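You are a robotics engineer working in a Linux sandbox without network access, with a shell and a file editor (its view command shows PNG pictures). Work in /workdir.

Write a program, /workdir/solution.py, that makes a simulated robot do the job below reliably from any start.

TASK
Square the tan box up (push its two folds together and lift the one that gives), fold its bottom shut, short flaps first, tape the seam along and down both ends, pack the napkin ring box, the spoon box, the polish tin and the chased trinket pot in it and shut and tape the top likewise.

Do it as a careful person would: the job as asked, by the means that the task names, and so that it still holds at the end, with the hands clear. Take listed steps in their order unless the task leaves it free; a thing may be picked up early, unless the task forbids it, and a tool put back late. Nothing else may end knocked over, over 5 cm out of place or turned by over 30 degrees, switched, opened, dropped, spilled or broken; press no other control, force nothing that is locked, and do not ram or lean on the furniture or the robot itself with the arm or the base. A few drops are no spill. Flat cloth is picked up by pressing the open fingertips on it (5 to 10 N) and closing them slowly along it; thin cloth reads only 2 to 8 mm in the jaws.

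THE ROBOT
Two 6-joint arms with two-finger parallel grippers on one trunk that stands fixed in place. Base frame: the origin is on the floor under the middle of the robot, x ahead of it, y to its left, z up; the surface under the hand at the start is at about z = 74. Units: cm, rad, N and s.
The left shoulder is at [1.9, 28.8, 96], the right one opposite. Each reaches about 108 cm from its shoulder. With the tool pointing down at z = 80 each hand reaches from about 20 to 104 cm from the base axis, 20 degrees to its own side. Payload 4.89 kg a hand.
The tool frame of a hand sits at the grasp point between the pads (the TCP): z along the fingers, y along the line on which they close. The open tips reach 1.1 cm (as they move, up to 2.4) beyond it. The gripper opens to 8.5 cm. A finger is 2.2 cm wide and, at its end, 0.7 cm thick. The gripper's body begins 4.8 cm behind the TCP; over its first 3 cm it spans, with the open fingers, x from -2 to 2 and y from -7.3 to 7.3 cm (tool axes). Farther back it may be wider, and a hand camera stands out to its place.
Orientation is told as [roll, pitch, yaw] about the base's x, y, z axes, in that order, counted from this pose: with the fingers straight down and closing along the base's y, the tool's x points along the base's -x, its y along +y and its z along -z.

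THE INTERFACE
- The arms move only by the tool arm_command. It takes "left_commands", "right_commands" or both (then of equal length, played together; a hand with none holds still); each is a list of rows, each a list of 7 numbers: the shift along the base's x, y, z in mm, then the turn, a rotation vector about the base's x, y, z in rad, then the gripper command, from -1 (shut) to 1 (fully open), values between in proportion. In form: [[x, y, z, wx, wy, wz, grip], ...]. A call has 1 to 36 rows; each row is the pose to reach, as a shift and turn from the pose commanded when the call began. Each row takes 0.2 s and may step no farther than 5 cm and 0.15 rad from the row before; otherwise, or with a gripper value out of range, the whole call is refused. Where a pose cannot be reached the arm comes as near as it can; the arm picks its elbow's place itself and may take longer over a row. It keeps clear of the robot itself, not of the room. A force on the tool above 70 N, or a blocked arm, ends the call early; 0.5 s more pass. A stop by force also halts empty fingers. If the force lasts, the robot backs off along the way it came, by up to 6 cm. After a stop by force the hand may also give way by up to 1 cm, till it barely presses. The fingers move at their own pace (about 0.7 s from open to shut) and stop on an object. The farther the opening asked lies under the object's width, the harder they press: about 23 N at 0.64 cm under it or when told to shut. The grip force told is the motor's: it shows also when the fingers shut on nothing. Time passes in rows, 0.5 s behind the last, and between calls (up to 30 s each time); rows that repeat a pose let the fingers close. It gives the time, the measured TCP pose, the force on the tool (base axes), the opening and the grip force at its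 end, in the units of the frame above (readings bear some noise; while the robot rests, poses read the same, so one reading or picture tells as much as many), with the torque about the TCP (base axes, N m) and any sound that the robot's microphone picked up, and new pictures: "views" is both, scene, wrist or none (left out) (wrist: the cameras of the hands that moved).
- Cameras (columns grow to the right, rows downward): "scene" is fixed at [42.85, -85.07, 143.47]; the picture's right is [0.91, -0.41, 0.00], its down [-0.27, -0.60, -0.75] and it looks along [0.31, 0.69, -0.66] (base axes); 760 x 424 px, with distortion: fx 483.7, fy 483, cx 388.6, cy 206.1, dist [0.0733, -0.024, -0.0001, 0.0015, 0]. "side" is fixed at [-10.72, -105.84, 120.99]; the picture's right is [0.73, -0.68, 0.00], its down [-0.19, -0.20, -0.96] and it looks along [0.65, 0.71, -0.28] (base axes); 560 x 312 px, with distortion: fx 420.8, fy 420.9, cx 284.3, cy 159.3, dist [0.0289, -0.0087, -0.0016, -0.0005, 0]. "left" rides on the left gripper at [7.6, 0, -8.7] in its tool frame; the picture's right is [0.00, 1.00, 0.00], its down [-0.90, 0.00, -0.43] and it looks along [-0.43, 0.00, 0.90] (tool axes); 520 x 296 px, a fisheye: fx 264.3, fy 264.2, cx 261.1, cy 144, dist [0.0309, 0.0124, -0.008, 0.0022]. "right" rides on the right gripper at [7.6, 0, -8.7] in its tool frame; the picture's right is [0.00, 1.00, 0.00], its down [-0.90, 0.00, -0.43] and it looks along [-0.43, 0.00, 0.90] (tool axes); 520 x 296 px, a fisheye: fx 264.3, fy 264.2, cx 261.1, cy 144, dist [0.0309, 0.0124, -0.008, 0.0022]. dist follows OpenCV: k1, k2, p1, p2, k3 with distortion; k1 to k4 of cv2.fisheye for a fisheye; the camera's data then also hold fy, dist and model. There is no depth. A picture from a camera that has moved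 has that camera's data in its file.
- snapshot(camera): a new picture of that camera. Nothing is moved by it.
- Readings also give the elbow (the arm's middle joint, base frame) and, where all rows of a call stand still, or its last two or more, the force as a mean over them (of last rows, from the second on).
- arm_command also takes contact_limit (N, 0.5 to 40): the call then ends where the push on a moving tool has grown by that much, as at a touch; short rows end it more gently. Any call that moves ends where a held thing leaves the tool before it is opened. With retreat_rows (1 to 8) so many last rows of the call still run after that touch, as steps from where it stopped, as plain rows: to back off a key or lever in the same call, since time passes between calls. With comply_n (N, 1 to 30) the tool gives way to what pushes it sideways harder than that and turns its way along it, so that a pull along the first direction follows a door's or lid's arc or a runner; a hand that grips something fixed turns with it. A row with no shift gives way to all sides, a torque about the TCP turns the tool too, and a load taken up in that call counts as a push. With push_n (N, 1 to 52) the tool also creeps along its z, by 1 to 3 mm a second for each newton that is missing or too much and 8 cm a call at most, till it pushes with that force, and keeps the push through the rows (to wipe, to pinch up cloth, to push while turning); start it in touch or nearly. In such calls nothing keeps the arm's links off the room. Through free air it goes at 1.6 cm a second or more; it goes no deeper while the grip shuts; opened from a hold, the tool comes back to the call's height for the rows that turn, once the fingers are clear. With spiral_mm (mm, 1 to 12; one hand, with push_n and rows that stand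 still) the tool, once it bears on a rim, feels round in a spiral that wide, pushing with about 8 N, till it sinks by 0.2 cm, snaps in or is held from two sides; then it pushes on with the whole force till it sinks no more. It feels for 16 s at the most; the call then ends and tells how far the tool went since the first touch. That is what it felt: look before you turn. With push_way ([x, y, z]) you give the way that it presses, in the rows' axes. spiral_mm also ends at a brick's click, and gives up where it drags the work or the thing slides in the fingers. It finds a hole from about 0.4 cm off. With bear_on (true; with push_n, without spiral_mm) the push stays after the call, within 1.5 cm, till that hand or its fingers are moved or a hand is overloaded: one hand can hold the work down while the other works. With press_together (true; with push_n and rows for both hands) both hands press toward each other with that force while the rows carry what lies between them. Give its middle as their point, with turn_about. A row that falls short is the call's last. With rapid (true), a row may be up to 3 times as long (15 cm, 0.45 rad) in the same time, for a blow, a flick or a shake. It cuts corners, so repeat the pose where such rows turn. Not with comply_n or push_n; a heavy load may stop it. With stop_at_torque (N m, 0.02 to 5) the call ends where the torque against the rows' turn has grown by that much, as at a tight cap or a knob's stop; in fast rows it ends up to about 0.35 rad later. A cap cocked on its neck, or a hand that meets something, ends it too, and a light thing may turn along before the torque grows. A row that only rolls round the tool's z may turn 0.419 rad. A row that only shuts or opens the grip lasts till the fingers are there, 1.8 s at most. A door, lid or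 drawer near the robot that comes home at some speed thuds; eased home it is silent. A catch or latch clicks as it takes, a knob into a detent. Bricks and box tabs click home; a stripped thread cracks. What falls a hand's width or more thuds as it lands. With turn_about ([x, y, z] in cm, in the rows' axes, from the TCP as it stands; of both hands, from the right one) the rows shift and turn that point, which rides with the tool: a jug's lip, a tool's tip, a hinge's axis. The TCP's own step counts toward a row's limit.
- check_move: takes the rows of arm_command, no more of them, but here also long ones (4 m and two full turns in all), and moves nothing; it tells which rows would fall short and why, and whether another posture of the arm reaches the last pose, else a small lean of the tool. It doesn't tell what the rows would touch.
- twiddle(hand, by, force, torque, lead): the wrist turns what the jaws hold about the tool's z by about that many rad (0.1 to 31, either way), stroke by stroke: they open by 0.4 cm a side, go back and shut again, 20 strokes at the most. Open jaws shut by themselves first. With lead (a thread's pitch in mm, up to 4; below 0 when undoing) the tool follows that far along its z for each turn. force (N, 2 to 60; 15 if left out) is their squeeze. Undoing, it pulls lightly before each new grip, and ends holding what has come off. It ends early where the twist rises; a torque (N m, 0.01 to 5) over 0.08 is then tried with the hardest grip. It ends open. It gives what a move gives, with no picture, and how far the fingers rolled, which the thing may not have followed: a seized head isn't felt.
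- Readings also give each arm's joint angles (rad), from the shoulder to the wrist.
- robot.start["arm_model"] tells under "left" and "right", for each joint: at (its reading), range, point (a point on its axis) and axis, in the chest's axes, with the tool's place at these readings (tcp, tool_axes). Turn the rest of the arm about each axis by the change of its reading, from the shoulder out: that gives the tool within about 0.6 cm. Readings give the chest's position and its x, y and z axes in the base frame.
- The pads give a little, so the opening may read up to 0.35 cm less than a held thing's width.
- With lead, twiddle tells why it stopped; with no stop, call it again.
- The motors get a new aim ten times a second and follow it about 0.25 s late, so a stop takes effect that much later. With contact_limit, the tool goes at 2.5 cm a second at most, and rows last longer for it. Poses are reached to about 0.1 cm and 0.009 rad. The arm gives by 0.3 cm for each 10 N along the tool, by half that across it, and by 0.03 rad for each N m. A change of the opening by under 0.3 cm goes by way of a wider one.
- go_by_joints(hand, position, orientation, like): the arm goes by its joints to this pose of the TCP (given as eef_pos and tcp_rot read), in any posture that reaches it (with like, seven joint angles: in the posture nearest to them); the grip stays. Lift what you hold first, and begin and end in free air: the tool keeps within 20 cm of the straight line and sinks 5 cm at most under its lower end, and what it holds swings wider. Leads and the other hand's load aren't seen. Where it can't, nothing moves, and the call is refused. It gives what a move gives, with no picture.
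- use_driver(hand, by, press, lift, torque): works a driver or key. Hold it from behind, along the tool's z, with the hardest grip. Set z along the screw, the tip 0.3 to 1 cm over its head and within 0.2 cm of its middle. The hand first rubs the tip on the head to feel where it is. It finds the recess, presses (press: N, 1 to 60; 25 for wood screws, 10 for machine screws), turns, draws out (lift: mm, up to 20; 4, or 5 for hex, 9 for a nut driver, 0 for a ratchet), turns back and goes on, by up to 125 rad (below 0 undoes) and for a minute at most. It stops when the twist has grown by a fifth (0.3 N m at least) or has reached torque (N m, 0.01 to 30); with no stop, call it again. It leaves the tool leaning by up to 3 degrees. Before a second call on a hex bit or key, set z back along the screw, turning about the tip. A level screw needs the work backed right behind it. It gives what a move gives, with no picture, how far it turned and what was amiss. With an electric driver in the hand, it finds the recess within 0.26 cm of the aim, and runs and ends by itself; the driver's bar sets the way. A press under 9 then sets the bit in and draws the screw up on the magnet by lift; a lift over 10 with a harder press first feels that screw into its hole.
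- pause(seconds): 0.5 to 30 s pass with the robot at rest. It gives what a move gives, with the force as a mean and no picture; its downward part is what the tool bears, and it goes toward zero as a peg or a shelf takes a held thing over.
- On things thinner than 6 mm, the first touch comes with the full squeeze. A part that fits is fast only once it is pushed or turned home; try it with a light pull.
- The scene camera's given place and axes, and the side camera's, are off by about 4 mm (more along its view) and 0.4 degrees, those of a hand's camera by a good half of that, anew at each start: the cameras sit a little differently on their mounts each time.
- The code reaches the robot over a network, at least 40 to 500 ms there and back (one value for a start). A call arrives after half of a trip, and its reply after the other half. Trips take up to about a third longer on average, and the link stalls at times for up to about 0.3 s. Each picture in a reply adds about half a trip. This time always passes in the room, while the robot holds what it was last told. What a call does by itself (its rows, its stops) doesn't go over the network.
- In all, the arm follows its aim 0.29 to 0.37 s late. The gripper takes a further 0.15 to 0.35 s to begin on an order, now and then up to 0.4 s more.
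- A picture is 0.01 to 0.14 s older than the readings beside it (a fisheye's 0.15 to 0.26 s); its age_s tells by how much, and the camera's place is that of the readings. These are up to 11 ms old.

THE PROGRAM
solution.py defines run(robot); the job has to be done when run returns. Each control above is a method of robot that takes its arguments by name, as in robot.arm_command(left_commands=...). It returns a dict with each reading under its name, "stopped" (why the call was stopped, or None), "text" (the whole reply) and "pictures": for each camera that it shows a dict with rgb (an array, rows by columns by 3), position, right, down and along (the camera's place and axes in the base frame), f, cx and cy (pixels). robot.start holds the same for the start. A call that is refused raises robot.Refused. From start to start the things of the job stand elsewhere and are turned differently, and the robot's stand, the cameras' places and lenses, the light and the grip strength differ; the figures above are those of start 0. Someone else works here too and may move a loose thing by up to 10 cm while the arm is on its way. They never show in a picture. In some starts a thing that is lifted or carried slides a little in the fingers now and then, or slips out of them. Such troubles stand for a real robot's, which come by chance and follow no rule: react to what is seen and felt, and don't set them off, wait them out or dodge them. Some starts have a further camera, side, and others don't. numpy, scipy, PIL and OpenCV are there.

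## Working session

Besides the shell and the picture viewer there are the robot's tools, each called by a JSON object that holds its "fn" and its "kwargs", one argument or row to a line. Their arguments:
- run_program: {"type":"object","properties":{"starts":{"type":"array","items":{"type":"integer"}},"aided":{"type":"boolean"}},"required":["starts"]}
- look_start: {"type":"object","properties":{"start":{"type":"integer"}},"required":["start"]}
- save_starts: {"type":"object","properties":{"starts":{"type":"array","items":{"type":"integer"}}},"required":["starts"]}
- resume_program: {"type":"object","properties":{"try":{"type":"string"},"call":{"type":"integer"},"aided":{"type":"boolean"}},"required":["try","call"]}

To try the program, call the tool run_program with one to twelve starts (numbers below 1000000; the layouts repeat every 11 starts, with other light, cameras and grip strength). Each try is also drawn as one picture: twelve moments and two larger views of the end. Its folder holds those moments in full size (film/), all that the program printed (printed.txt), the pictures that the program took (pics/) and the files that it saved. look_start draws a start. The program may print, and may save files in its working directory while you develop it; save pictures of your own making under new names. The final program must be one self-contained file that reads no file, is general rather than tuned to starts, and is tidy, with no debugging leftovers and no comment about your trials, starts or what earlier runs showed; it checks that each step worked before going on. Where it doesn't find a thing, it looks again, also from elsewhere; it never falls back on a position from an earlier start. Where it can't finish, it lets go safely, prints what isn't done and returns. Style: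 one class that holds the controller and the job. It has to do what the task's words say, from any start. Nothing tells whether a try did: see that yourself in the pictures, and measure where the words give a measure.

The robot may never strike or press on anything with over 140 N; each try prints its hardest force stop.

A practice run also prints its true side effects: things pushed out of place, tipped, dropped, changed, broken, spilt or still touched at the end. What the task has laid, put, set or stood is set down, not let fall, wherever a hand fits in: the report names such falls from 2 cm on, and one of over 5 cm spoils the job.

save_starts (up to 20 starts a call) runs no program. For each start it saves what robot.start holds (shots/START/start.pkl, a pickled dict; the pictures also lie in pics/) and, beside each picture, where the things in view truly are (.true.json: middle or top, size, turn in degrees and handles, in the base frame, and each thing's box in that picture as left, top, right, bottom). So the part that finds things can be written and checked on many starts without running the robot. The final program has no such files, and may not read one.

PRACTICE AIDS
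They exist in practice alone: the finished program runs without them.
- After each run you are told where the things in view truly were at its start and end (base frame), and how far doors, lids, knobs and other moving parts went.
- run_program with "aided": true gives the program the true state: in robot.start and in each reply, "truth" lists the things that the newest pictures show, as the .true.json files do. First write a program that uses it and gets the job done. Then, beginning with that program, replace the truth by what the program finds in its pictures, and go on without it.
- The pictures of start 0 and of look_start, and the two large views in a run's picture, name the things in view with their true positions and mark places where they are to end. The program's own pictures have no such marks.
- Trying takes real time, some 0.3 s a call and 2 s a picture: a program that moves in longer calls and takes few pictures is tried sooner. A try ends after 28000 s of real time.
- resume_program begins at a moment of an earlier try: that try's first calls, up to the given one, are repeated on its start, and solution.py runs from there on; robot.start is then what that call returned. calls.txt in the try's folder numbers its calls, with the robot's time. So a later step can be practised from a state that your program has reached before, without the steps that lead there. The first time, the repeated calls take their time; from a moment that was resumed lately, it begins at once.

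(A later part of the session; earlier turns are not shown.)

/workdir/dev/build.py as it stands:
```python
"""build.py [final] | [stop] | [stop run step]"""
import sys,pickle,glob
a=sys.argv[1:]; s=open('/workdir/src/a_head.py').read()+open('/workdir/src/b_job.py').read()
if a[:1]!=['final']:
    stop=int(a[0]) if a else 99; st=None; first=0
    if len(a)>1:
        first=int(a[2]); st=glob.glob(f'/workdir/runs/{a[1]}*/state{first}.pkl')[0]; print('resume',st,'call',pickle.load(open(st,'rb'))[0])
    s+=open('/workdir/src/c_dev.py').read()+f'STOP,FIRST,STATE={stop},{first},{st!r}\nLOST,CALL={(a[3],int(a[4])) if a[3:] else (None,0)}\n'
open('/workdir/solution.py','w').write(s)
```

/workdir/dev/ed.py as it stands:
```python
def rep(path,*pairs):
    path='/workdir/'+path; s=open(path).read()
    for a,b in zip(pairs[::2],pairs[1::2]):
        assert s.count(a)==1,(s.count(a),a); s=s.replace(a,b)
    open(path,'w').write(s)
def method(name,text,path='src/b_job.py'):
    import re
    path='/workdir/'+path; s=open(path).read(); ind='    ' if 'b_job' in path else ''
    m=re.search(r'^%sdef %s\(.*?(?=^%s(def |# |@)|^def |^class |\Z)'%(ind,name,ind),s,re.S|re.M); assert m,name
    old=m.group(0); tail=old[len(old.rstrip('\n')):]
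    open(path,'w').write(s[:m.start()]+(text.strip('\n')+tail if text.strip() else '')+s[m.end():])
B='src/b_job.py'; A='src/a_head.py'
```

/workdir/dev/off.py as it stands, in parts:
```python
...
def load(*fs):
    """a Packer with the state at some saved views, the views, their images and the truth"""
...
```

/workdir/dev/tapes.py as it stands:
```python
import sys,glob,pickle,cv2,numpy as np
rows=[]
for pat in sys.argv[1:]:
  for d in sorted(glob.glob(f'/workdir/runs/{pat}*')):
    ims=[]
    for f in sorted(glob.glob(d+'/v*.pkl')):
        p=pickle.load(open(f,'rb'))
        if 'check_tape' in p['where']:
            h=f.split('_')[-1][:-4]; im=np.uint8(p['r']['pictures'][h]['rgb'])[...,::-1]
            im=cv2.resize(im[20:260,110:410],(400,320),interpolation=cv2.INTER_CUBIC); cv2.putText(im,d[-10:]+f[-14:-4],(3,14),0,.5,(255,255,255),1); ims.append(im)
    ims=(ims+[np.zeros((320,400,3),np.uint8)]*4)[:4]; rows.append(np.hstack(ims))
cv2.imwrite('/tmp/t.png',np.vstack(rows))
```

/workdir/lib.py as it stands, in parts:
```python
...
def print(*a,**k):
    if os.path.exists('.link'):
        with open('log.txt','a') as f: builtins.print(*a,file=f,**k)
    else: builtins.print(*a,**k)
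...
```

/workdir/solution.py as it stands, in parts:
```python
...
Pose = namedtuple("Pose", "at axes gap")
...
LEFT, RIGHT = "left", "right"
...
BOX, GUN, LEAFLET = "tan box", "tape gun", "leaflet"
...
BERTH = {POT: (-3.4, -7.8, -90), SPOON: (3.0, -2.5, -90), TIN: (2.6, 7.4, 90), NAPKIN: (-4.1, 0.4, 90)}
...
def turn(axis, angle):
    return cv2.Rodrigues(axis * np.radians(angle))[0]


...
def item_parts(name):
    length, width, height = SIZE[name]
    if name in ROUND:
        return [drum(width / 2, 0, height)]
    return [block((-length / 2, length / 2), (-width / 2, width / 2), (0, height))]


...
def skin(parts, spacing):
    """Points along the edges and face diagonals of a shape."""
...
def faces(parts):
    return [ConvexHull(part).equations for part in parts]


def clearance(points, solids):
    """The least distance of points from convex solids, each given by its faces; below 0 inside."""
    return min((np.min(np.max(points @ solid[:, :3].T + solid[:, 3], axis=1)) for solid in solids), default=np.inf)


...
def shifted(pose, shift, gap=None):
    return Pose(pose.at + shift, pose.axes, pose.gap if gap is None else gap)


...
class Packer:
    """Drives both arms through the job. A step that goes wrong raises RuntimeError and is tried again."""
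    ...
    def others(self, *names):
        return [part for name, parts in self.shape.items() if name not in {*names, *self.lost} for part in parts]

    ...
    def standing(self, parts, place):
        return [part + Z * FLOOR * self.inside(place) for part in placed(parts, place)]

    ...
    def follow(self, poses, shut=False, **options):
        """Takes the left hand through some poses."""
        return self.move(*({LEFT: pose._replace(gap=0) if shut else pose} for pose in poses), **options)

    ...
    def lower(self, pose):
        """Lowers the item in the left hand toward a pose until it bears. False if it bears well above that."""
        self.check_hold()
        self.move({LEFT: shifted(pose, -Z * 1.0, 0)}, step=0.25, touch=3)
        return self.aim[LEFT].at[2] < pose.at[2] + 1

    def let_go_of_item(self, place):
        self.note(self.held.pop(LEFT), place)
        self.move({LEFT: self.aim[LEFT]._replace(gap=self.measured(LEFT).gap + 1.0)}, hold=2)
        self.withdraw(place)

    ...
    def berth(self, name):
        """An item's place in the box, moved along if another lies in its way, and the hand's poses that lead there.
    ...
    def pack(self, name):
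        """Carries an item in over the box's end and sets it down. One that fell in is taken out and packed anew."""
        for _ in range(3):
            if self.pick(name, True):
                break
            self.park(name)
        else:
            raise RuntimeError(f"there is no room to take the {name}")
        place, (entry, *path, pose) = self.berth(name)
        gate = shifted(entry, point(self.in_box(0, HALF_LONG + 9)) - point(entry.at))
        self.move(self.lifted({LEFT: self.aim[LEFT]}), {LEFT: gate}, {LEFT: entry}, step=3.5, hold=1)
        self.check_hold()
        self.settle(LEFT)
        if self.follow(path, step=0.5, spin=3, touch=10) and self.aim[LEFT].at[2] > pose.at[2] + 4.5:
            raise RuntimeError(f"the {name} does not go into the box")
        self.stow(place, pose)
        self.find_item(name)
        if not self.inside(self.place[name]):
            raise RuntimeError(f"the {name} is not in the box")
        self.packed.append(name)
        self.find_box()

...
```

```bash
cd /workdir && grep -E "^(34[1-9]|35[0-6]) " runs/061_start110/log.txt | cut -c1-170; echo; grep -E "^(33[6-9]|34[0-4]) " runs/061_start108/log.txt | cut -c1-140; echo; sed -n '/step 11/,/step 12/p' runs/061_start107/log.txt | cut -c1-110; grep "SEE chased" runs/061_start107/log.txt | tail -4; python3 dev/tapes.py 061_start110 061_start103
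```

```text
341 [816] tape/lay_tape/finish_strip/roll_to r [ 57.1   1.  101.5] F[ 0 -1  4] g2.2 heard: rip, rip
342 [820] tape/lay_tape/finish_strip/roll_to r [52.5  4.6 98.7] F[1 0 3] g2.3 heard: rip
343 [824] tape/lay_tape/finish_strip r [49.9  6.6 95. ] F[ 0  0 -4] g2.2
344 [825] tape/lay_tape/finish_strip/roll_to r [50.6  6.2 94.8] F[-1  1 -4] g2.2
345 [826] tape/lay_tape/finish_strip/roll_to r [50.6  6.2 94.8] F[-3  2 -4] g2.2 heard: rip
346 [828] tape/lay_tape/finish_strip/roll_to r [50.7  6.1 93.3] F[-4  3 -4] g2.2
347 [830] tape/lay_tape/finish_strip/roll_to r [50.7  6.  91.4] F[-5  3 -3] g2.2 heard: rip
348 [832] tape/lay_tape/finish_strip/roll_to r [52.6  4.5 94. ] F[-4  3 -4] g2.2 heard: snap, rip, snap, rip
349 [834] tape/lay_tape/finish_strip/roll_to r [54.7  3.  96.1] F[-4  4 -4] g2.3 heard: snap, rip, snap, rip, snap, rip, snap, rip
350 [836] tape/lay_tape/finish_strip/roll_to r [56.   1.8 97.2] F[-7  5 -1] g2.3 heard: snap
351 [840] tape/lay_tape/finish_strip r [ 62.3  -2.9 108. ] F[ 1  1 -3] g2.2
352 [841] tape/lay_tape/follow l [77.6 -4.8 90.8] F[0 0 1] g0.0
353 [844] tape/return_gun/put_gun_back r [ 89.1 -24.1 110. ] F[ 0  0 -3] g2.2
355 [854] tape/return_gun/put_gun_back/carry_gun r [ 85.7 -70.3  82.8] F[ 0  0 -4] g2.2
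356 [856] tape/return_gun/put_gun_back r [ 85.6 -70.2  78.8] F[ 0  0 -5] g2.2

336 [909] tape/lay_tape/finish_strip/roll_to r [53.4  4.  98.9] F[ 1 -1  6] g2.2 heard: rip, rip
337 [913] tape/lay_tape/finish_strip r [50.9  6.1 95.4] F[ 1  0 -3] g2.2
338 [915] tape/lay_tape/finish_strip/roll_to r [51.2  5.7 95.4] F[-6  6 -3] g2.2 heard: rip
339 [917] tape/lay_tape/finish_strip/roll_to r [51.2  5.8 93.7] F[-5  4 -4] g2.2 heard: rip
340 [919] tape/lay_tape/finish_strip/roll_to r [51.2  5.8 91.9] F[-5  4 -3] g2.2 heard: rip
341 [922] tape/lay_tape/finish_strip/roll_to r [53.1  4.3 94.5] F[-5  3 -4] g2.2
342 [924] tape/lay_tape/finish_strip/roll_to r [55.   2.8 96.4] F[-4  4 -4] g2.2
343 [926] tape/lay_tape/finish_strip/roll_to r [56.4  1.7 97.6] F[-8  6 -1] g2.2 heard: snap
344 [930] tape/lay_tape/finish_strip r [ 62.6  -3.3 107.8] F[ 0  1 -4] g2.2

=== step 11 pack the spoon box (call 247) 02:44:54
248 [675] pack/pick/travel l [77.4 27.5 85.8] F[ 1  0 -1] g6.4
   SEE spoon box [ 75.92  27.75 -18.9 ] c=0.93 
250 [677] pack/pick/follow l [76.8 27.4 82.3] F[0 0 1] g6.4
251 [681] pack/pick/follow l [76.2 27.7 77.1] F[0 1 0] g6.4
252 [684] pack/pick/follow l [76.2 27.7 77.1] F[0 0 0] g4.4
253 [686] pack/pick/follow l [76.2 27.7 79. ] F[ 0  0 -1] g4.4
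254 [688] pack l [76.2 27.8 97.4] F[1 0 0] g0.0 stopped in row 8 (left hand): the held thing left the tool; th
!!! TROUBLE the spoon box slipped out of the fingers
255 [690] back_off l [ 76.7  27.6 101.3] F[0 0 0] g0.0
256 [694] back_off/travel l [ 51.9  16.  119. ] F[ 0 -1  0] g8.5 r [ 51.8 -42.1 119.2] F[0 0 0] g8.6
257 [697] take_stock/find_box/travel l [ 60.6  11.  117.5] F[ 0 -1  0] g8.5 r [ 60.5 -25.6 117.6] F[0 0 0] g8.
   SEE tan box [73.55 -7.25  1.13  0.    6.67  4.4   3.19  3.13] c=0.93 
260 [702] take_stock/find_item/look_into_box/travel l [ 73.5  -6.6 102.4] F[0 0 0] g8.5
   SEE spoon box [ 45. -95.   0.] c=0.00 
   SEE chased trinket pot [ 70.5  -14.76   0.  ] c=0.96 
262 [707] take_stock/find_item/travel l [ 52.1  15.9 119.1] F[0 1 0] g8.5
   SEE napkin ring box [92.17 25.66 20.46] c=0.94 
   SEE spoon box [ 76.23  27.47 -14.1 ] c=0.91 
   SEE polish tin [72.15 17.92  0.  ] c=0.86 
=== step 11 pack the spoon box (call 263) 02:45:21
264 [712] pack/pick/travel l [77.5 27.1 85.8] F[ 0  0 -1] g6.5
   SEE spoon box [ 75.91  27.5  -14.15] c=0.93 
266 [714] pack/pick/follow l [76.8 27.3 82.4] F[0 0 0] g6.5
267 [717] pack/pick/follow l [76.1 27.4 77. ] F[-2  0  0] g6.5
268 [720] pack/pick/follow l [76.1 27.4 77. ] F[0 0 0] g4.4
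269 [722] pack/pick/follow l [76.1 27.4 79. ] F[ 0  0 -2] g4.4
270 [728] pack l [73.6 -9.4 98.6] F[ 0  0 -1] g4.4
272 [737] pack/follow l [75.7 -9.1 81.7] F[-1 -1  0] g4.4
273 [740] pack/stow/lower l [75.7 -9.1 79.6] F[0 1 0] g4.4 stopped in row 11 (left hand): the force on the too
274 [743] pack/stow/follow l [75.7 -8.4 80.7] F[ 0  1 -2] g4.4
275 [745] pack/stow/lower l [75.7 -8.4 79.6] F[1 1 0] g4.4 stopped in row 6 (left hand): the force on the tool
276 [748] pack/stow/follow l [75.7 -7.7 80.5] F[0 0 0] g4.4
277 [750] pack/stow/lower l [75.7 -7.8 79.6] F[ 1 -1  1] g4.4 stopped in row 6 (left hand): the force on the t
278 [752] pack/stow/let_go_of_item l [75.7 -7.8 79.6] F[0 0 0] g5.4
279 [758] pack/stow/let_go_of_item/withdraw/follow l [ 73.5  -7.8 100.5] F[0 0 0] g5.4
280 [760] pack/find_item/look_into_box/travel l [ 73.5  -6.7 102.5] F[0 0 0] g8.5
   SEE spoon box [76.71 -7.74 91.35] c=0.70 
   SEE chased trinket pot [ 70.49 -14.81   0.  ] c=0.94 
282 [763] pack/find_box/travel l [ 60.8  11.  117.4] F[0 1 0] g8.5 r [ 60.7 -25.6 117.5] F[0 0 0] g8.6
   SEE tan box [73.52 -7.2   0.53  0.    2.89  4.06  3.04  4.23] c=0.93 
=== step 12 pack the polish tin (call 284) 02:46:00
   SEE chased trinket pot [ 70.5  -14.76   0.  ] c=0.96 
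   SEE chased trinket pot [ 70.49 -14.81   0.  ] c=0.94 
   SEE chased trinket pot [ 70.54 -14.52   0.  ] c=0.93 
   SEE chased trinket pot [ 70.54 -14.52   0.  ] c=0.92 
```

View /tmp/t.png

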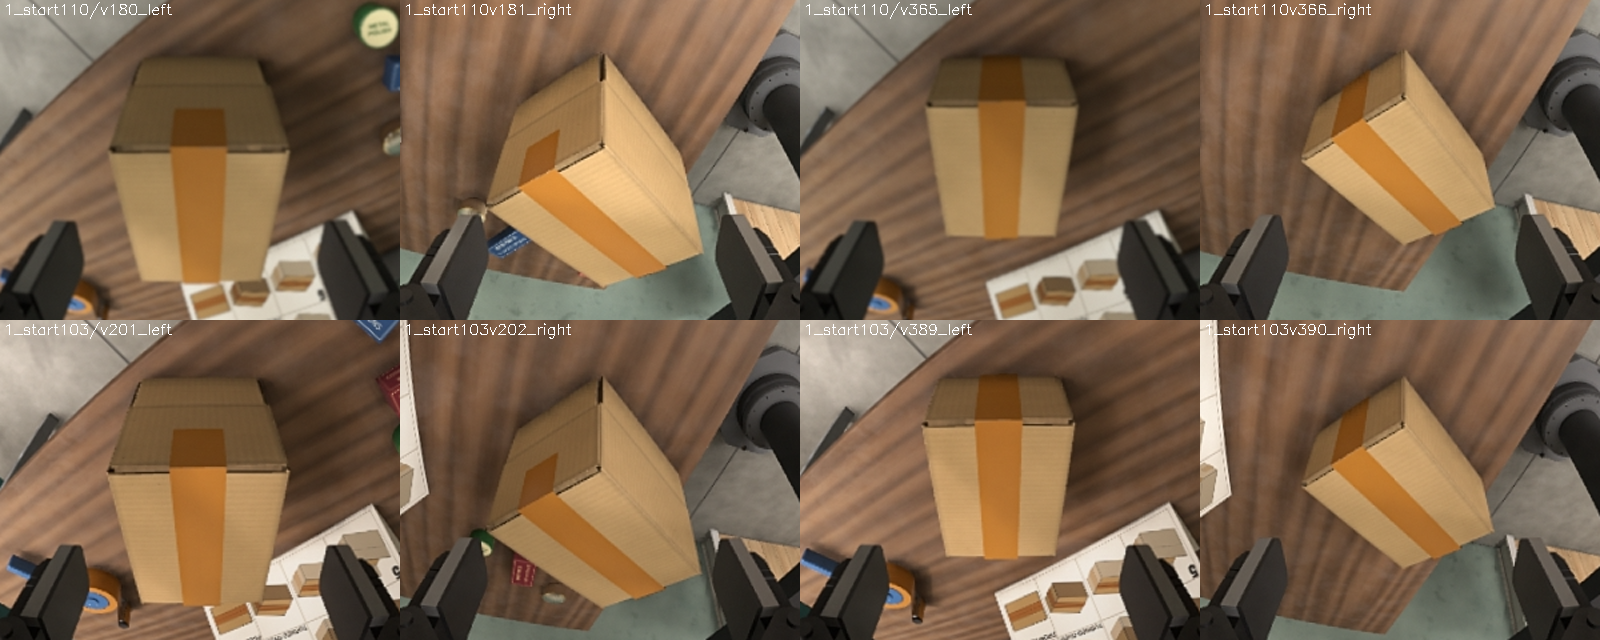

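```bash
cd /workdir && python3 - <<'E'
import sys; sys.path.insert(0,'dev')
from ed import *
method('stow','''
    def stow(self, name, place, pose):
        """Sets an item down in the box, farther along if it lands on a neighbour that lies close behind it."""
        onward = turn(Z, self.place[BOX][2]) @ Y * 0.7
        behind = self.standing([skin(item_parts(name), 2.0)], place - 3 * onward)[0]
        nudges = 2 if clearance(behind, faces(self.others(name, BOX))) < 0.1 else 0
        while not self.lower(pose) and nudges:
            place, pose, nudges = place + onward, shifted(pose, onward), nudges - 1
            self.follow([shifted(self.aim[LEFT], Z), shifted(self.aim[LEFT], Z + onward)], step=0.3, touch=6)
        self.let_go_of_item(place)
''')
rep(B,'self.stow(place, pose)','self.stow(name, place, pose)')
E
cat > dev/t_s.py <<'E'
from off import *
for d in sorted(glob.glob('/workdir/runs/061*')):
    out=[]
    for k,name in enumerate(BERTH):
        j=Packer.__new__(Packer); j.__dict__.update(pickle.load(open(f'{d}/state{10+k}.pkl','rb'))[1]); j.aim={h:Pose(*p) for h,p in j.aim.items()}
        n=[]; j.lower=lambda p:n.append(1); j.follow=lambda *a,**k:0; j.let_go_of_item=lambda p:0
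        place,path=j.berth(name); j.stow(name,place,path[-1]); out.append((name[:6],len(n)-1))
    print(d[-3:],out)
E
python3 dev/t_s.py; python3 dev/build.py final && python3 -m py_compile solution.py && awk 'length>120' solution.py | wc -l; md5sum solution.py; tail -3 solution.py
```

```text
100 [('chased', 0), ('spoon ', 0), ('polish', 2), ('napkin', 2)]
101 [('chased', 0), ('spoon ', 0), ('polish', 2), ('napkin', 2)]
102 [('chased', 0), ('spoon ', 0), ('polish', 2), ('napkin', 2)]
103 [('chased', 0), ('spoon ', 0), ('polish', 2), ('napkin', 2)]
104 [('chased', 0), ('spoon ', 0), ('polish', 2), ('napkin', 2)]
105 [('chased', 0), ('spoon ', 0), ('polish', 2), ('napkin', 2)]
106 [('chased', 0), ('spoon ', 0), ('polish', 2), ('napkin', 2)]
107 [('chased', 0), ('spoon ', 0), ('polish', 2), ('napkin', 2)]
108 [('chased', 0), ('spoon ', 0), ('polish', 2), ('napkin', 2)]
109 [('chased', 0), ('spoon ', 0), ('polish', 2), ('napkin', 2)]
110 [('chased', 0), ('spoon ', 0), ('polish', 2), ('napkin', 2)]
0
5e88490800f7a8072ce9ce56a7784baf  solution.py

def run(robot):
    Packer(robot).run()
```

{"fn": "run_program", "kwargs": {
  "starts": [111,112,113,114,115,116,117,118,119,120,121],
  "aided": false
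}}

```text
start 111: the program ran to its end; ended at 881 s after 358 calls; force stops 0; side effects: none; picture: runs/062_start111/film.png
truly, at the start (base frame, cm): tan box middle [83.5, -14.6, 74.2], turned -118.0 degrees; napkin ring box middle [99.3, 14.8, 76.2], turned -109.0 degrees; tan box inside top [79.1, -12.3, 81.8], turned -118.0 degrees; spoon box middle [87.9, 10.0, 75.3], turned 91.0 degrees; polish tin middle [73.2, 10.1, 75.5], turned -179.0 degrees; chased trinket pot middle [69.4, 23.0, 75.9], turned -63.0 degrees; tan box right bottom flap middle [66.8, -26.7, 74.4], turned to -0.0 degrees (shut 90.0, open 0.0); tan box back bottom flap middle [68.2, -23.4, 75.1], turned to 0.0 degrees (shut 90.0, open 0.0); tan box right wall middle [74.8, -31.0, 74.4], turned to 2.0 degrees (shut 90.0, open 0.0); tan box back wall middle [76.4, -27.8, 75.1], turned to 178.0 degrees (shut 90.0, open 0.0); tan box front bottom flap middle [75.2, -10.2, 74.2], turned to 0.0 degrees (shut 90.0, open 0.0); tan box right top flap middle [82.7, -35.2, 74.4], turned to -0.0 degrees (shut 90.0, open 0.0); tan box back top flap middle [84.7, -32.3, 75.1], turned to 0.0 degrees (shut 90.0, open 0.0); tan box left bottom flap middle [77.2, -7.3, 74.8], turned to 0.0 degrees (shut 90.0, open 0.0)
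truly, at the end (base frame, cm): tan box middle [78.3, -4.7, 79.7], turned -37.0 degrees; napkin ring box middle [71.4, -13.4, 76.9], turned -38.0 degrees; tan box inside top [73.7, -10.9, 74.8], turned -37.0 degrees; spoon box middle [77.5, -9.9, 76.0], turned 136.0 degrees; polish tin middle [69.1, -4.5, 76.2], turned -37.0 degrees; chased trinket pot middle [77.7, -17.8, 76.6], turned -105.0 degrees; tan box left top flap middle [67.8, -6.4, 84.8], turned to 91.3 degrees (shut 90.0, open 0.0); tan box right top flap middle [79.6, -15.3, 84.8], turned to 91.2 degrees (shut 90.0, open 0.0); tan box left wall middle [64.8, -4.1, 79.7], turned to 90.0 degrees (shut 90.0, open 0.0); tan box back top flap middle [71.4, -13.9, 85.3], turned to 90.2 degrees (shut 90.0, open 0.0); tan box front top flap middle [76.0, -7.8, 85.3], turned to 90.4 degrees (shut 90.0, open 0.0); tan box right wall middle [82.6, -17.6, 79.7], turned to 90.0 degrees (shut 90.0, open 0.0); tan box back wall middle [69.1, -17.0, 79.7], turned to 90.0 degrees (shut 90.0, open 0.0); tan box left bottom flap middle [67.8, -6.4, 74.5], turned to 89.7 degrees (shut 90.0, open 0.0); tan box right bottom flap middle [79.6, -15.3, 74.5], turned to 89.7 degrees (shut 90.0, open 0.0); tan box back bottom flap middle [71.4, -13.9, 74.2], turned to 90.0 degrees (shut 90.0, open 0.0)
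truly, parts that move: tan box right bottom flap turns from 90 (shut) to 0 (open) degrees: -0 at the start, -0 to 160.2 on the way, 89.7 at the end; tan box back bottom flap turns from 90 (shut) to 0 (open) degrees: 0 at the start, 0 to 90.7 on the way, 90 at the end; tan box right wall turns from 90 (shut) to 0 (open) degrees: 2 at the start, 2 to 135 on the way, 90 at the end; tan box back wall turns from 90 (shut) to 0 (open) degrees: 178 at the start, 45 to 178 on the way, 90 at the end; tan box front bottom flap turns from 90 (shut) to 0 (open) degrees: 0 at the start, -0.1 to 90.7 on the way, 90 at the end; tan box right top flap turns from 90 (shut) to 0 (open) degrees: -0 at the start, -0 to 146 on the way, 91.2 at the end; tan box back top flap turns from 90 (shut) to 0 (open) degrees: 0 at the start, 0 to 90.4 on the way, 90.2 at the end; tan box left bottom flap turns from 90 (shut) to 0 (open) degrees: 0 at the start, 0 to 149.3 on the way, 89.7 at the end
The box is packed, and taped at the bottom and the top.

start 112: the program ran to its end; ended at 920 s after 366 calls; force stops 0; side effects: none; picture: runs/062_start112/film.png
truly, at the start (base frame, cm): tan box middle [76.2, -15.9, 74.2], turned -63.0 degrees; napkin ring box middle [97.4, 17.2, 76.2], turned -14.0 degrees; tan box inside top [71.8, -18.2, 81.8], turned -63.0 degrees; spoon box middle [77.5, 10.2, 75.3], turned 76.0 degrees; polish tin middle [80.0, 22.8, 75.5], turned -150.0 degrees; chased trinket pot middle [64.7, 12.9, 75.9], turned 100.0 degrees; tan box back bottom flap middle [74.8, -33.5, 75.1], turned to 0.0 degrees (shut 90.0, open 0.0); tan box front bottom flap middle [67.9, -20.2, 74.2], turned to 0.0 degrees (shut 90.0, open 0.0); tan box right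 bottom flap middle [76.8, -36.5, 74.4], turned to -0.0 degrees (shut 90.0, open 0.0); tan box left bottom flap middle [66.6, -16.9, 74.8], turned to 0.0 degrees (shut 90.0, open 0.0); tan box back wall middle [83.1, -29.2, 75.1], turned to 178.0 degrees (shut 90.0, open 0.0); tan box left wall middle [74.6, -12.8, 74.8], turned to 2.0 degrees (shut 90.0, open 0.0); blue tape gun middle [83.6, -48.0, 76.9], turned 3.0 degrees; tan box back top flap middle [91.5, -24.9, 75.1], turned to 0.0 degrees (shut 90.0, open 0.0); tan box front top flap middle [84.6, -11.6, 74.2], turned to 0.0 degrees (shut 90.0, open 0.0); tan box left top flap middle [82.6, -8.7, 74.8], turned to 0.0 degrees (shut 90.0, open 0.0)
truly, at the end (base frame, cm): tan box middle [78.0, -5.0, 79.7], turned -38.0 degrees; napkin ring box middle [70.0, -13.8, 76.9], turned -37.0 degrees; tan box inside top [73.3, -11.1, 74.8], turned -38.0 degrees; spoon box middle [77.1, -10.2, 76.0], turned -40.0 degrees; polish tin middle [68.2, -4.3, 76.2], turned -8.0 degrees; chased trinket pot middle [77.7, -18.1, 76.6], turned 77.0 degrees; tan box left top flap middle [67.2, -6.6, 84.9], turned to 90.2 degrees (shut 90.0, open 0.0); tan box right top flap middle [79.0, -15.4, 84.9], turned to 90.0 degrees (shut 90.0, open 0.0); tan box left wall middle [64.2, -4.2, 79.7], turned to 91.6 degrees (shut 90.0, open 0.0); tan box back top flap middle [70.6, -13.9, 85.3], turned to 90.2 degrees (shut 90.0, open 0.0); tan box front top flap middle [75.6, -8.1, 85.3], turned to 90.3 degrees (shut 90.0, open 0.0); tan box right wall middle [82.0, -17.8, 79.7], turned to 91.6 degrees (shut 90.0, open 0.0); tan box back wall middle [68.2, -17.0, 79.7], turned to 88.4 degrees (shut 90.0, open 0.0); blue tape gun middle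 [83.9, -48.2, 76.9], turned 3.0 degrees; tan box left bottom flap middle [67.2, -6.6, 74.5], turned to 89.7 degrees (shut 90.0, open 0.0); tan box right bottom flap middle [79.0, -15.4, 74.5], turned to 89.7 degrees (shut 90.0, open 0.0)
truly, parts that move: tan box back bottom flap turns from 90 (shut) to 0 (open) degrees: 0 at the start, 0 to 90.4 on the way, 90 at the end; tan box front bottom flap turns from 90 (shut) to 0 (open) degrees: 0 at the start, -0.1 to 90.6 on the way, 90 at the end; tan box right bottom flap turns from 90 (shut) to 0 (open) degrees: -0 at the start, -0 to 163.5 on the way, 89.7 at the end; tan box left bottom flap turns from 90 (shut) to 0 (open) degrees: 0 at the start, 0 to 154.7 on the way, 89.7 at the end; tan box back wall turns from 90 (shut) to 0 (open) degrees: 178 at the start, 45 to 178 on the way, 88.4 at the end; tan box left wall turns from 90 (shut) to 0 (open) degrees: 2 at the start, 2 to 135 on the way, 91.6 at the end; tan box back top flap turns from 90 (shut) to 0 (open) degrees: 0 at the start, 0 to 90.3 on the way, 90.2 at the end; tan box front top flap turns from 90 (shut) to 0 (open) degrees: 0 at the start, -0.8 to 90.3 on the way, 90.3 at the end
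The box is packed, and taped at the bottom and the top.

start 113: the program ran to its end; ended at 872 s after 355 calls; force stops 0; side effects: none; picture: runs/062_start113/film.png
truly, at the start (base frame, cm): tan box middle [87.5, -9.2, 74.2], turned -122.0 degrees; napkin ring box middle [81.2, 19.5, 76.2], turned 54.0 degrees; tan box inside top [83.3, -6.5, 81.8], turned -122.0 degrees; spoon box middle [91.8, 17.1, 75.3], turned -88.0 degrees; polish tin middle [68.7, 10.0, 75.5], turned -118.0 degrees; chased trinket pot middle [68.4, 20.8, 75.9], turned -155.0 degrees; tan box back bottom flap middle [71.6, -16.9, 75.1], turned to 0.0 degrees (shut 90.0, open 0.0); tan box right bottom flap middle [70.0, -20.0, 74.4], turned to -0.0 degrees (shut 90.0, open 0.0); tan box right wall middle [77.6, -24.8, 74.4], turned to 2.0 degrees (shut 90.0, open 0.0); tan box back wall middle [79.5, -21.9, 75.1], turned to 178.0 degrees (shut 90.0, open 0.0); tan box front bottom flap middle [79.5, -4.2, 74.2], turned to 0.0 degrees (shut 90.0, open 0.0); tan box left bottom flap middle [81.7, -1.4, 74.8], turned to 0.0 degrees (shut 90.0, open 0.0)
truly, at the end (base frame, cm): tan box middle [78.8, -5.0, 79.7], turned -38.0 degrees; napkin ring box middle [71.7, -13.9, 76.9], turned 142.0 degrees; tan box inside top [74.1, -11.0, 74.8], turned -38.0 degrees; spoon box middle [76.7, -9.5, 76.0], turned -38.0 degrees; polish tin middle [69.1, -4.3, 76.2], turned 25.0 degrees; chased trinket pot middle [78.4, -17.9, 76.6], turned 166.0 degrees; tan box left top flap middle [68.2, -6.5, 84.9], turned to 90.0 degrees (shut 90.0, open 0.0); tan box right top flap middle [79.9, -15.5, 84.9], turned to 90.0 degrees (shut 90.0, open 0.0); tan box left wall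 middle [65.2, -4.2, 79.7], turned to 90.6 degrees (shut 90.0, open 0.0); tan box back top flap middle [71.6, -14.0, 85.3], turned to 90.2 degrees (shut 90.0, open 0.0); tan box front top flap middle [76.5, -8.0, 85.3], turned to 90.3 degrees (shut 90.0, open 0.0); tan box right wall middle [82.9, -17.9, 79.7], turned to 90.6 degrees (shut 90.0, open 0.0); tan box back wall middle [69.3, -17.0, 79.7], turned to 89.4 degrees (shut 90.0, open 0.0); blue tape gun middle [87.8, -49.7, 76.9], turned 35.0 degrees; tan box left bottom flap middle [68.2, -6.5, 74.5], turned to 89.7 degrees (shut 90.0, open 0.0); tan box back bottom flap middle [71.6, -14.0, 74.2], turned to 90.0 degrees (shut 90.0, open 0.0)
truly, parts that move: tan box back bottom flap turns from 90 (shut) to 0 (open) degrees: 0 at the start, 0 to 90.7 on the way, 90 at the end; tan box right bottom flap turns from 90 (shut) to 0 (open) degrees: -0 at the start, -0 to 152.1 on the way, 89.7 at the end; tan box right wall turns from 90 (shut) to 0 (open) degrees: 2 at the start, 2 to 135 on the way, 90.6 at the end; tan box back wall turns from 90 (shut) to 0 (open) degrees: 178 at the start, 45 to 178 on the way, 89.4 at the end; tan box front bottom flap turns from 90 (shut) to 0 (open) degrees: 0 at the start, -0.1 to 90.6 on the way, 90 at the end; tan box left bottom flap turns from 90 (shut) to 0 (open) degrees: 0 at the start, 0 to 162.7 on the way, 89.7 at the end; tan box left wall turns from 90 (shut) to 0 (open) degrees: 2 at the start, 2 to 135 on the way, 90.6 at the end; tan box left top flap turns from 90 (shut) to 0 (open) degrees: 0 at the start, 0 to 149.8 on the way, 90 at the end
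The box is packed, and taped at the bottom and the top.

start 114: the program ran to its end; ended at 821 s after 347 calls; force stops 0; side effects: none; picture: runs/062_start114/film.png
truly, at the start (base frame, cm): tan box middle [82.6, -3.9, 74.2], turned -107.0 degrees; napkin ring box middle [77.7, 18.2, 76.2], turned -89.0 degrees; tan box inside top [77.9, -2.5, 81.8], turned -107.0 degrees; spoon box middle [65.4, 17.3, 75.3], turned 19.0 degrees; polish tin middle [65.0, 3.7, 75.5], turned -10.0 degrees; chased trinket pot middle [71.6, 30.6, 75.9], turned 97.0 degrees; tan box back bottom flap middle [69.3, -15.5, 75.1], turned to 0.0 degrees (shut 90.0, open 0.0); tan box right bottom flap middle [68.6, -19.0, 74.4], turned to -0.0 degrees (shut 90.0, open 0.0); tan box left bottom flap middle [75.1, 2.0, 74.8], turned to 0.0 degrees (shut 90.0, open 0.0); tan box back wall middle [78.3, -18.3, 75.1], turned to 178.0 degrees (shut 90.0, open 0.0); tan box front bottom flap middle [73.7, -1.2, 74.2], turned to 0.0 degrees (shut 90.0, open 0.0); tan box right wall middle [77.2, -21.7, 74.4], turned to 2.0 degrees (shut 90.0, open 0.0); tan box left wall middle [83.7, -0.6, 74.8], turned to 2.0 degrees (shut 90.0, open 0.0)
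truly, at the end (base frame, cm): tan box middle [77.8, -4.8, 79.7], turned -39.0 degrees; napkin ring box middle [70.0, -13.1, 76.9], turned 142.0 degrees; tan box inside top [73.0, -10.8, 74.8], turned -39.0 degrees; spoon box middle [76.9, -9.7, 76.0], turned -42.0 degrees; polish tin middle [68.5, -4.1, 76.2], turned 148.0 degrees; chased trinket pot middle [77.5, -17.7, 76.6], turned 59.0 degrees; tan box left top flap middle [67.4, -6.2, 84.8], turned to 91.2 degrees (shut 90.0, open 0.0); tan box right top flap middle [78.8, -15.5, 84.9], turned to 90.5 degrees (shut 90.0, open 0.0); tan box left wall middle [64.3, -3.9, 79.7], turned to 88.9 degrees (shut 90.0, open 0.0); tan box front top flap middle [75.4, -7.8, 85.3], turned to 90.4 degrees (shut 90.0, open 0.0); tan box back top flap middle [70.8, -14.0, 85.3], turned to 90.2 degrees (shut 90.0, open 0.0); tan box right wall middle [81.8, -17.8, 79.7], turned to 88.9 degrees (shut 90.0, open 0.0); tan box back wall middle [68.4, -16.9, 79.7], turned to 91.1 degrees (shut 90.0, open 0.0); tan box left bottom flap middle [67.4, -6.2, 74.5], turned to 89.7 degrees (shut 90.0, open 0.0); blue tape gun middle [81.7, -52.3, 76.9], turned 14.0 degrees; tan box right bottom flap middle [78.8, -15.5, 74.5], turned to 89.7 degrees (shut 90.0, open 0.0)
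truly, parts that move: tan box back bottom flap turns from 90 (shut) to 0 (open) degrees: 0 at the start, 0 to 90.6 on the way, 90 at the end; tan box right bottom flap turns from 90 (shut) to 0 (open) degrees: -0 at the start, -0 to 159 on the way, 89.7 at the end; tan box left bottom flap turns from 90 (shut) to 0 (open) degrees: 0 at the start, 0 to 156.3 on the way, 89.7 at the end; tan box back wall turns from 90 (shut) to 0 (open) degrees: 178 at the start, 45 to 178 on the way, 91.1 at the end; tan box front bottom flap turns from 90 (shut) to 0 (open) degrees: 0 at the start, -0.1 to 90.6 on the way, 90 at the end; tan box right wall turns from 90 (shut) to 0 (open) degrees: 2 at the start, 2 to 135 on the way, 88.9 at the end; tan box left wall turns from 90 (shut) to 0 (open) degrees: 2 at the start, 2 to 135 on the way, 88.9 at the end; tan box left top flap turns from 90 (shut) to 0 (open) degrees: 0 at the start, 0 to 152 on the way, 91.2 at the end
The box is packed, and taped at the bottom and the top.

start 115: the program ran to its end; ended at 888 s after 374 calls; force stops 0; side effects: none; picture: runs/062_start115/film.png
truly, at the start (base frame, cm): tan box middle [73.5, -18.4, 74.2], turned -36.0 degrees; napkin ring box middle [94.5, 5.4, 76.2], turned 108.0 degrees; tan box inside top [70.6, -22.4, 81.8], turned -36.0 degrees; spoon box middle [79.8, 11.0, 75.3], turned -86.0 degrees; polish tin middle [61.4, -1.9, 75.5], turned 3.0 degrees; chased trinket pot middle [71.0, 13.1, 75.9], turned 80.0 degrees; tan box back bottom flap middle [80.1, -34.8, 75.1], turned to 0.0 degrees (shut 90.0, open 0.0); tan box front bottom flap middle [68.0, -26.0, 74.2], turned to 0.0 degrees (shut 90.0, open 0.0); tan box left bottom flap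 middle [65.4, -23.6, 74.8], turned to 0.0 degrees (shut 90.0, open 0.0); tan box right bottom flap middle [83.2, -36.5, 74.4], turned to -0.0 degrees (shut 90.0, open 0.0); blue tape gun middle [86.5, -51.8, 76.9], turned 19.0 degrees; tan box left top flap middle [76.0, -9.0, 74.8], turned to 0.0 degrees (shut 90.0, open 0.0); tan box back wall middle [85.7, -27.2, 75.1], turned to 178.0 degrees (shut 90.0, open 0.0); tan box left wall middle [70.7, -16.3, 74.8], turned to 2.0 degrees (shut 90.0, open 0.0); tan box front top flap middle [79.1, -10.8, 74.2], turned to 0.0 degrees (shut 90.0, open 0.0)
truly, at the end (base frame, cm): tan box middle [77.7, -5.0, 79.7], turned -38.0 degrees; napkin ring box middle [70.5, -14.0, 76.9], turned 142.0 degrees; tan box inside top [73.0, -11.1, 74.8], turned -38.0 degrees; spoon box middle [77.2, -10.3, 76.0], turned -42.0 degrees; polish tin middle [68.8, -5.0, 76.2], turned 146.0 degrees; chased trinket pot middle [77.6, -18.2, 76.6], turned 61.0 degrees; tan box left top flap middle [67.2, -6.6, 84.9], turned to 90.4 degrees (shut 90.0, open 0.0); tan box right top flap middle [78.9, -15.6, 84.9], turned to 90.3 degrees (shut 90.0, open 0.0); tan box left wall middle [64.1, -4.3, 79.7], turned to 90.0 degrees (shut 90.0, open 0.0); tan box back top flap middle [70.6, -14.2, 85.3], turned to 90.2 degrees (shut 90.0, open 0.0); tan box front top flap middle [75.4, -8.0, 85.3], turned to 90.3 degrees (shut 90.0, open 0.0); tan box right wall middle [81.9, -17.9, 79.7], turned to 90.0 degrees (shut 90.0, open 0.0); tan box back wall middle [68.3, -17.2, 79.7], turned to 90.0 degrees (shut 90.0, open 0.0); tan box left bottom flap middle [67.2, -6.6, 74.5], turned to 89.7 degrees (shut 90.0, open 0.0); blue tape gun middle [86.7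, -52.0, 76.9], turned 19.0 degrees; tan box right bottom flap middle [78.9, -15.6, 74.5], turned to 89.7 degrees (shut 90.0, open 0.0)
truly, parts that move: tan box back bottom flap turns from 90 (shut) to 0 (open) degrees: 0 at the start, 0 to 90.8 on the way, 90 at the end; tan box front bottom flap turns from 90 (shut) to 0 (open) degrees: 0 at the start, -0.1 to 90.8 on the way, 90 at the end; tan box left bottom flap turns from 90 (shut) to 0 (open) degrees: 0 at the start, 0 to 154.2 on the way, 89.7 at the end; tan box right bottom flap turns from 90 (shut) to 0 (open) degrees: -0 at the start, -0 to 161.7 on the way, 89.7 at the end; tan box left top flap turns from 90 (shut) to 0 (open) degrees: 0 at the start, 0 to 149 on the way, 90.4 at the end; tan box back wall turns from 90 (shut) to 0 (open) degrees: 178 at the start, 45 to 178 on the way, 90 at the end; tan box left wall turns from 90 (shut) to 0 (open) degrees: 2 at the start, 2 to 135 on the way, 90 at the end; tan box front top flap turns from 90 (shut) to 0 (open) degrees: 0 at the start, 0 to 90.3 on the way, 90.3 at the end
The box is packed, and taped at the bottom and the top.

start 116: the program ran to its end; ended at 1001 s after 369 calls; force stops 0; side effects: none; picture: runs/062_start116/film.png
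truly, at the start (base frame, cm): tan box middle [79.0, -7.2, 74.2], turned -78.0 degrees; napkin ring box middle [100.4, 13.7, 76.2], turned 139.0 degrees; tan box inside top [74.2, -8.2, 81.8], turned -78.0 degrees; spoon box middle [81.7, 13.2, 75.3], turned -80.0 degrees; polish tin middle [71.9, 16.9, 75.5], turned 34.0 degrees; chased trinket pot middle [63.8, 26.3, 75.9], turned 91.0 degrees; tan box front bottom flap middle [69.8, -9.1, 74.2], turned to 0.0 degrees (shut 90.0, open 0.0); tan box left bottom flap middle [69.5, -5.6, 74.8], turned to 0.0 degrees (shut 90.0, open 0.0); tan box back bottom flap middle [72.9, -23.8, 75.1], turned to 0.0 degrees (shut 90.0, open 0.0); tan box right bottom flap middle [74.0, -27.2, 74.4], turned to -0.0 degrees (shut 90.0, open 0.0); tan box left wall middle [78.3, -3.8, 74.8], turned to 2.0 degrees (shut 90.0, open 0.0); tan box back wall middle [82.1, -21.9, 75.1], turned to 178.0 degrees (shut 90.0, open 0.0)
truly, at the end (base frame, cm): tan box middle [77.4, -0.7, 79.7], turned -37.0 degrees; napkin ring box middle [70.5, -8.9, 76.9], turned 143.0 degrees; tan box inside top [72.9, -6.9, 74.8], turned -37.0 degrees; spoon box middle [76.9, -6.2, 76.0], turned -38.0 degrees; polish tin middle [67.9, -0.7, 76.2], turned 178.0 degrees; chased trinket pot middle [77.4, -14.2, 76.6], turned 53.0 degrees; tan box left top flap middle [67.2, -2.6, 84.9], turned to 90.0 degrees (shut 90.0, open 0.0); tan box right top flap middle [78.9, -11.5, 84.9], turned to 90.0 degrees (shut 90.0, open 0.0); tan box left wall middle [64.1, -0.4, 79.7], turned to 88.2 degrees (shut 90.0, open 0.0); tan box front top flap middle [75.2, -3.8, 85.3], turned to 90.3 degrees (shut 90.0, open 0.0); tan box back top flap middle [70.9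, -10.3, 85.3], turned to 90.2 degrees (shut 90.0, open 0.0); tan box right wall middle [82.0, -13.7, 79.7], turned to 88.2 degrees (shut 90.0, open 0.0); blue tape gun middle [82.2, -41.5, 76.9], turned 15.0 degrees; tan box back wall middle [68.7, -13.3, 79.7], turned to 91.8 degrees (shut 90.0, open 0.0); tan box left bottom flap middle [67.2, -2.6, 74.5], turned to 89.7 degrees (shut 90.0, open 0.0); tan box right bottom flap middle [78.9, -11.5, 74.5], turned to 89.7 degrees (shut 90.0, open 0.0)
truly, parts that move: tan box front bottom flap turns from 90 (shut) to 0 (open) degrees: 0 at the start, -0.4 to 90.4 on the way, 90 at the end; tan box left bottom flap turns from 90 (shut) to 0 (open) degrees: 0 at the start, 0 to 152.8 on the way, 89.7 at the end; tan box back bottom flap turns from 90 (shut) to 0 (open) degrees: 0 at the start, -0.2 to 90.6 on the way, 90 at the end; tan box right bottom flap turns from 90 (shut) to 0 (open) degrees: -0 at the start, -0 to 161.4 on the way, 89.7 at the end; tan box left wall turns from 90 (shut) to 0 (open) degrees: 2 at the start, 2 to 135 on the way, 88.2 at the end; tan box back wall turns from 90 (shut) to 0 (open) degrees: 178 at the start, 45 to 178 on the way, 91.8 at the end; tan box left top flap turns from 90 (shut) to 0 (open) degrees: 0 at the start, 0 to 149 on the way, 90 at the end; tan box front top flap turns from 90 (shut) to 0 (open) degrees: 0 at the start, 0 to 90.3 on the way, 90.3 at the end
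The box is packed, and taped at the bottom and the top.

start 117: the program ran to its end; ended at 1121 s after 416 calls; force stops 0; side effects: none; picture: runs/062_start117/film.png
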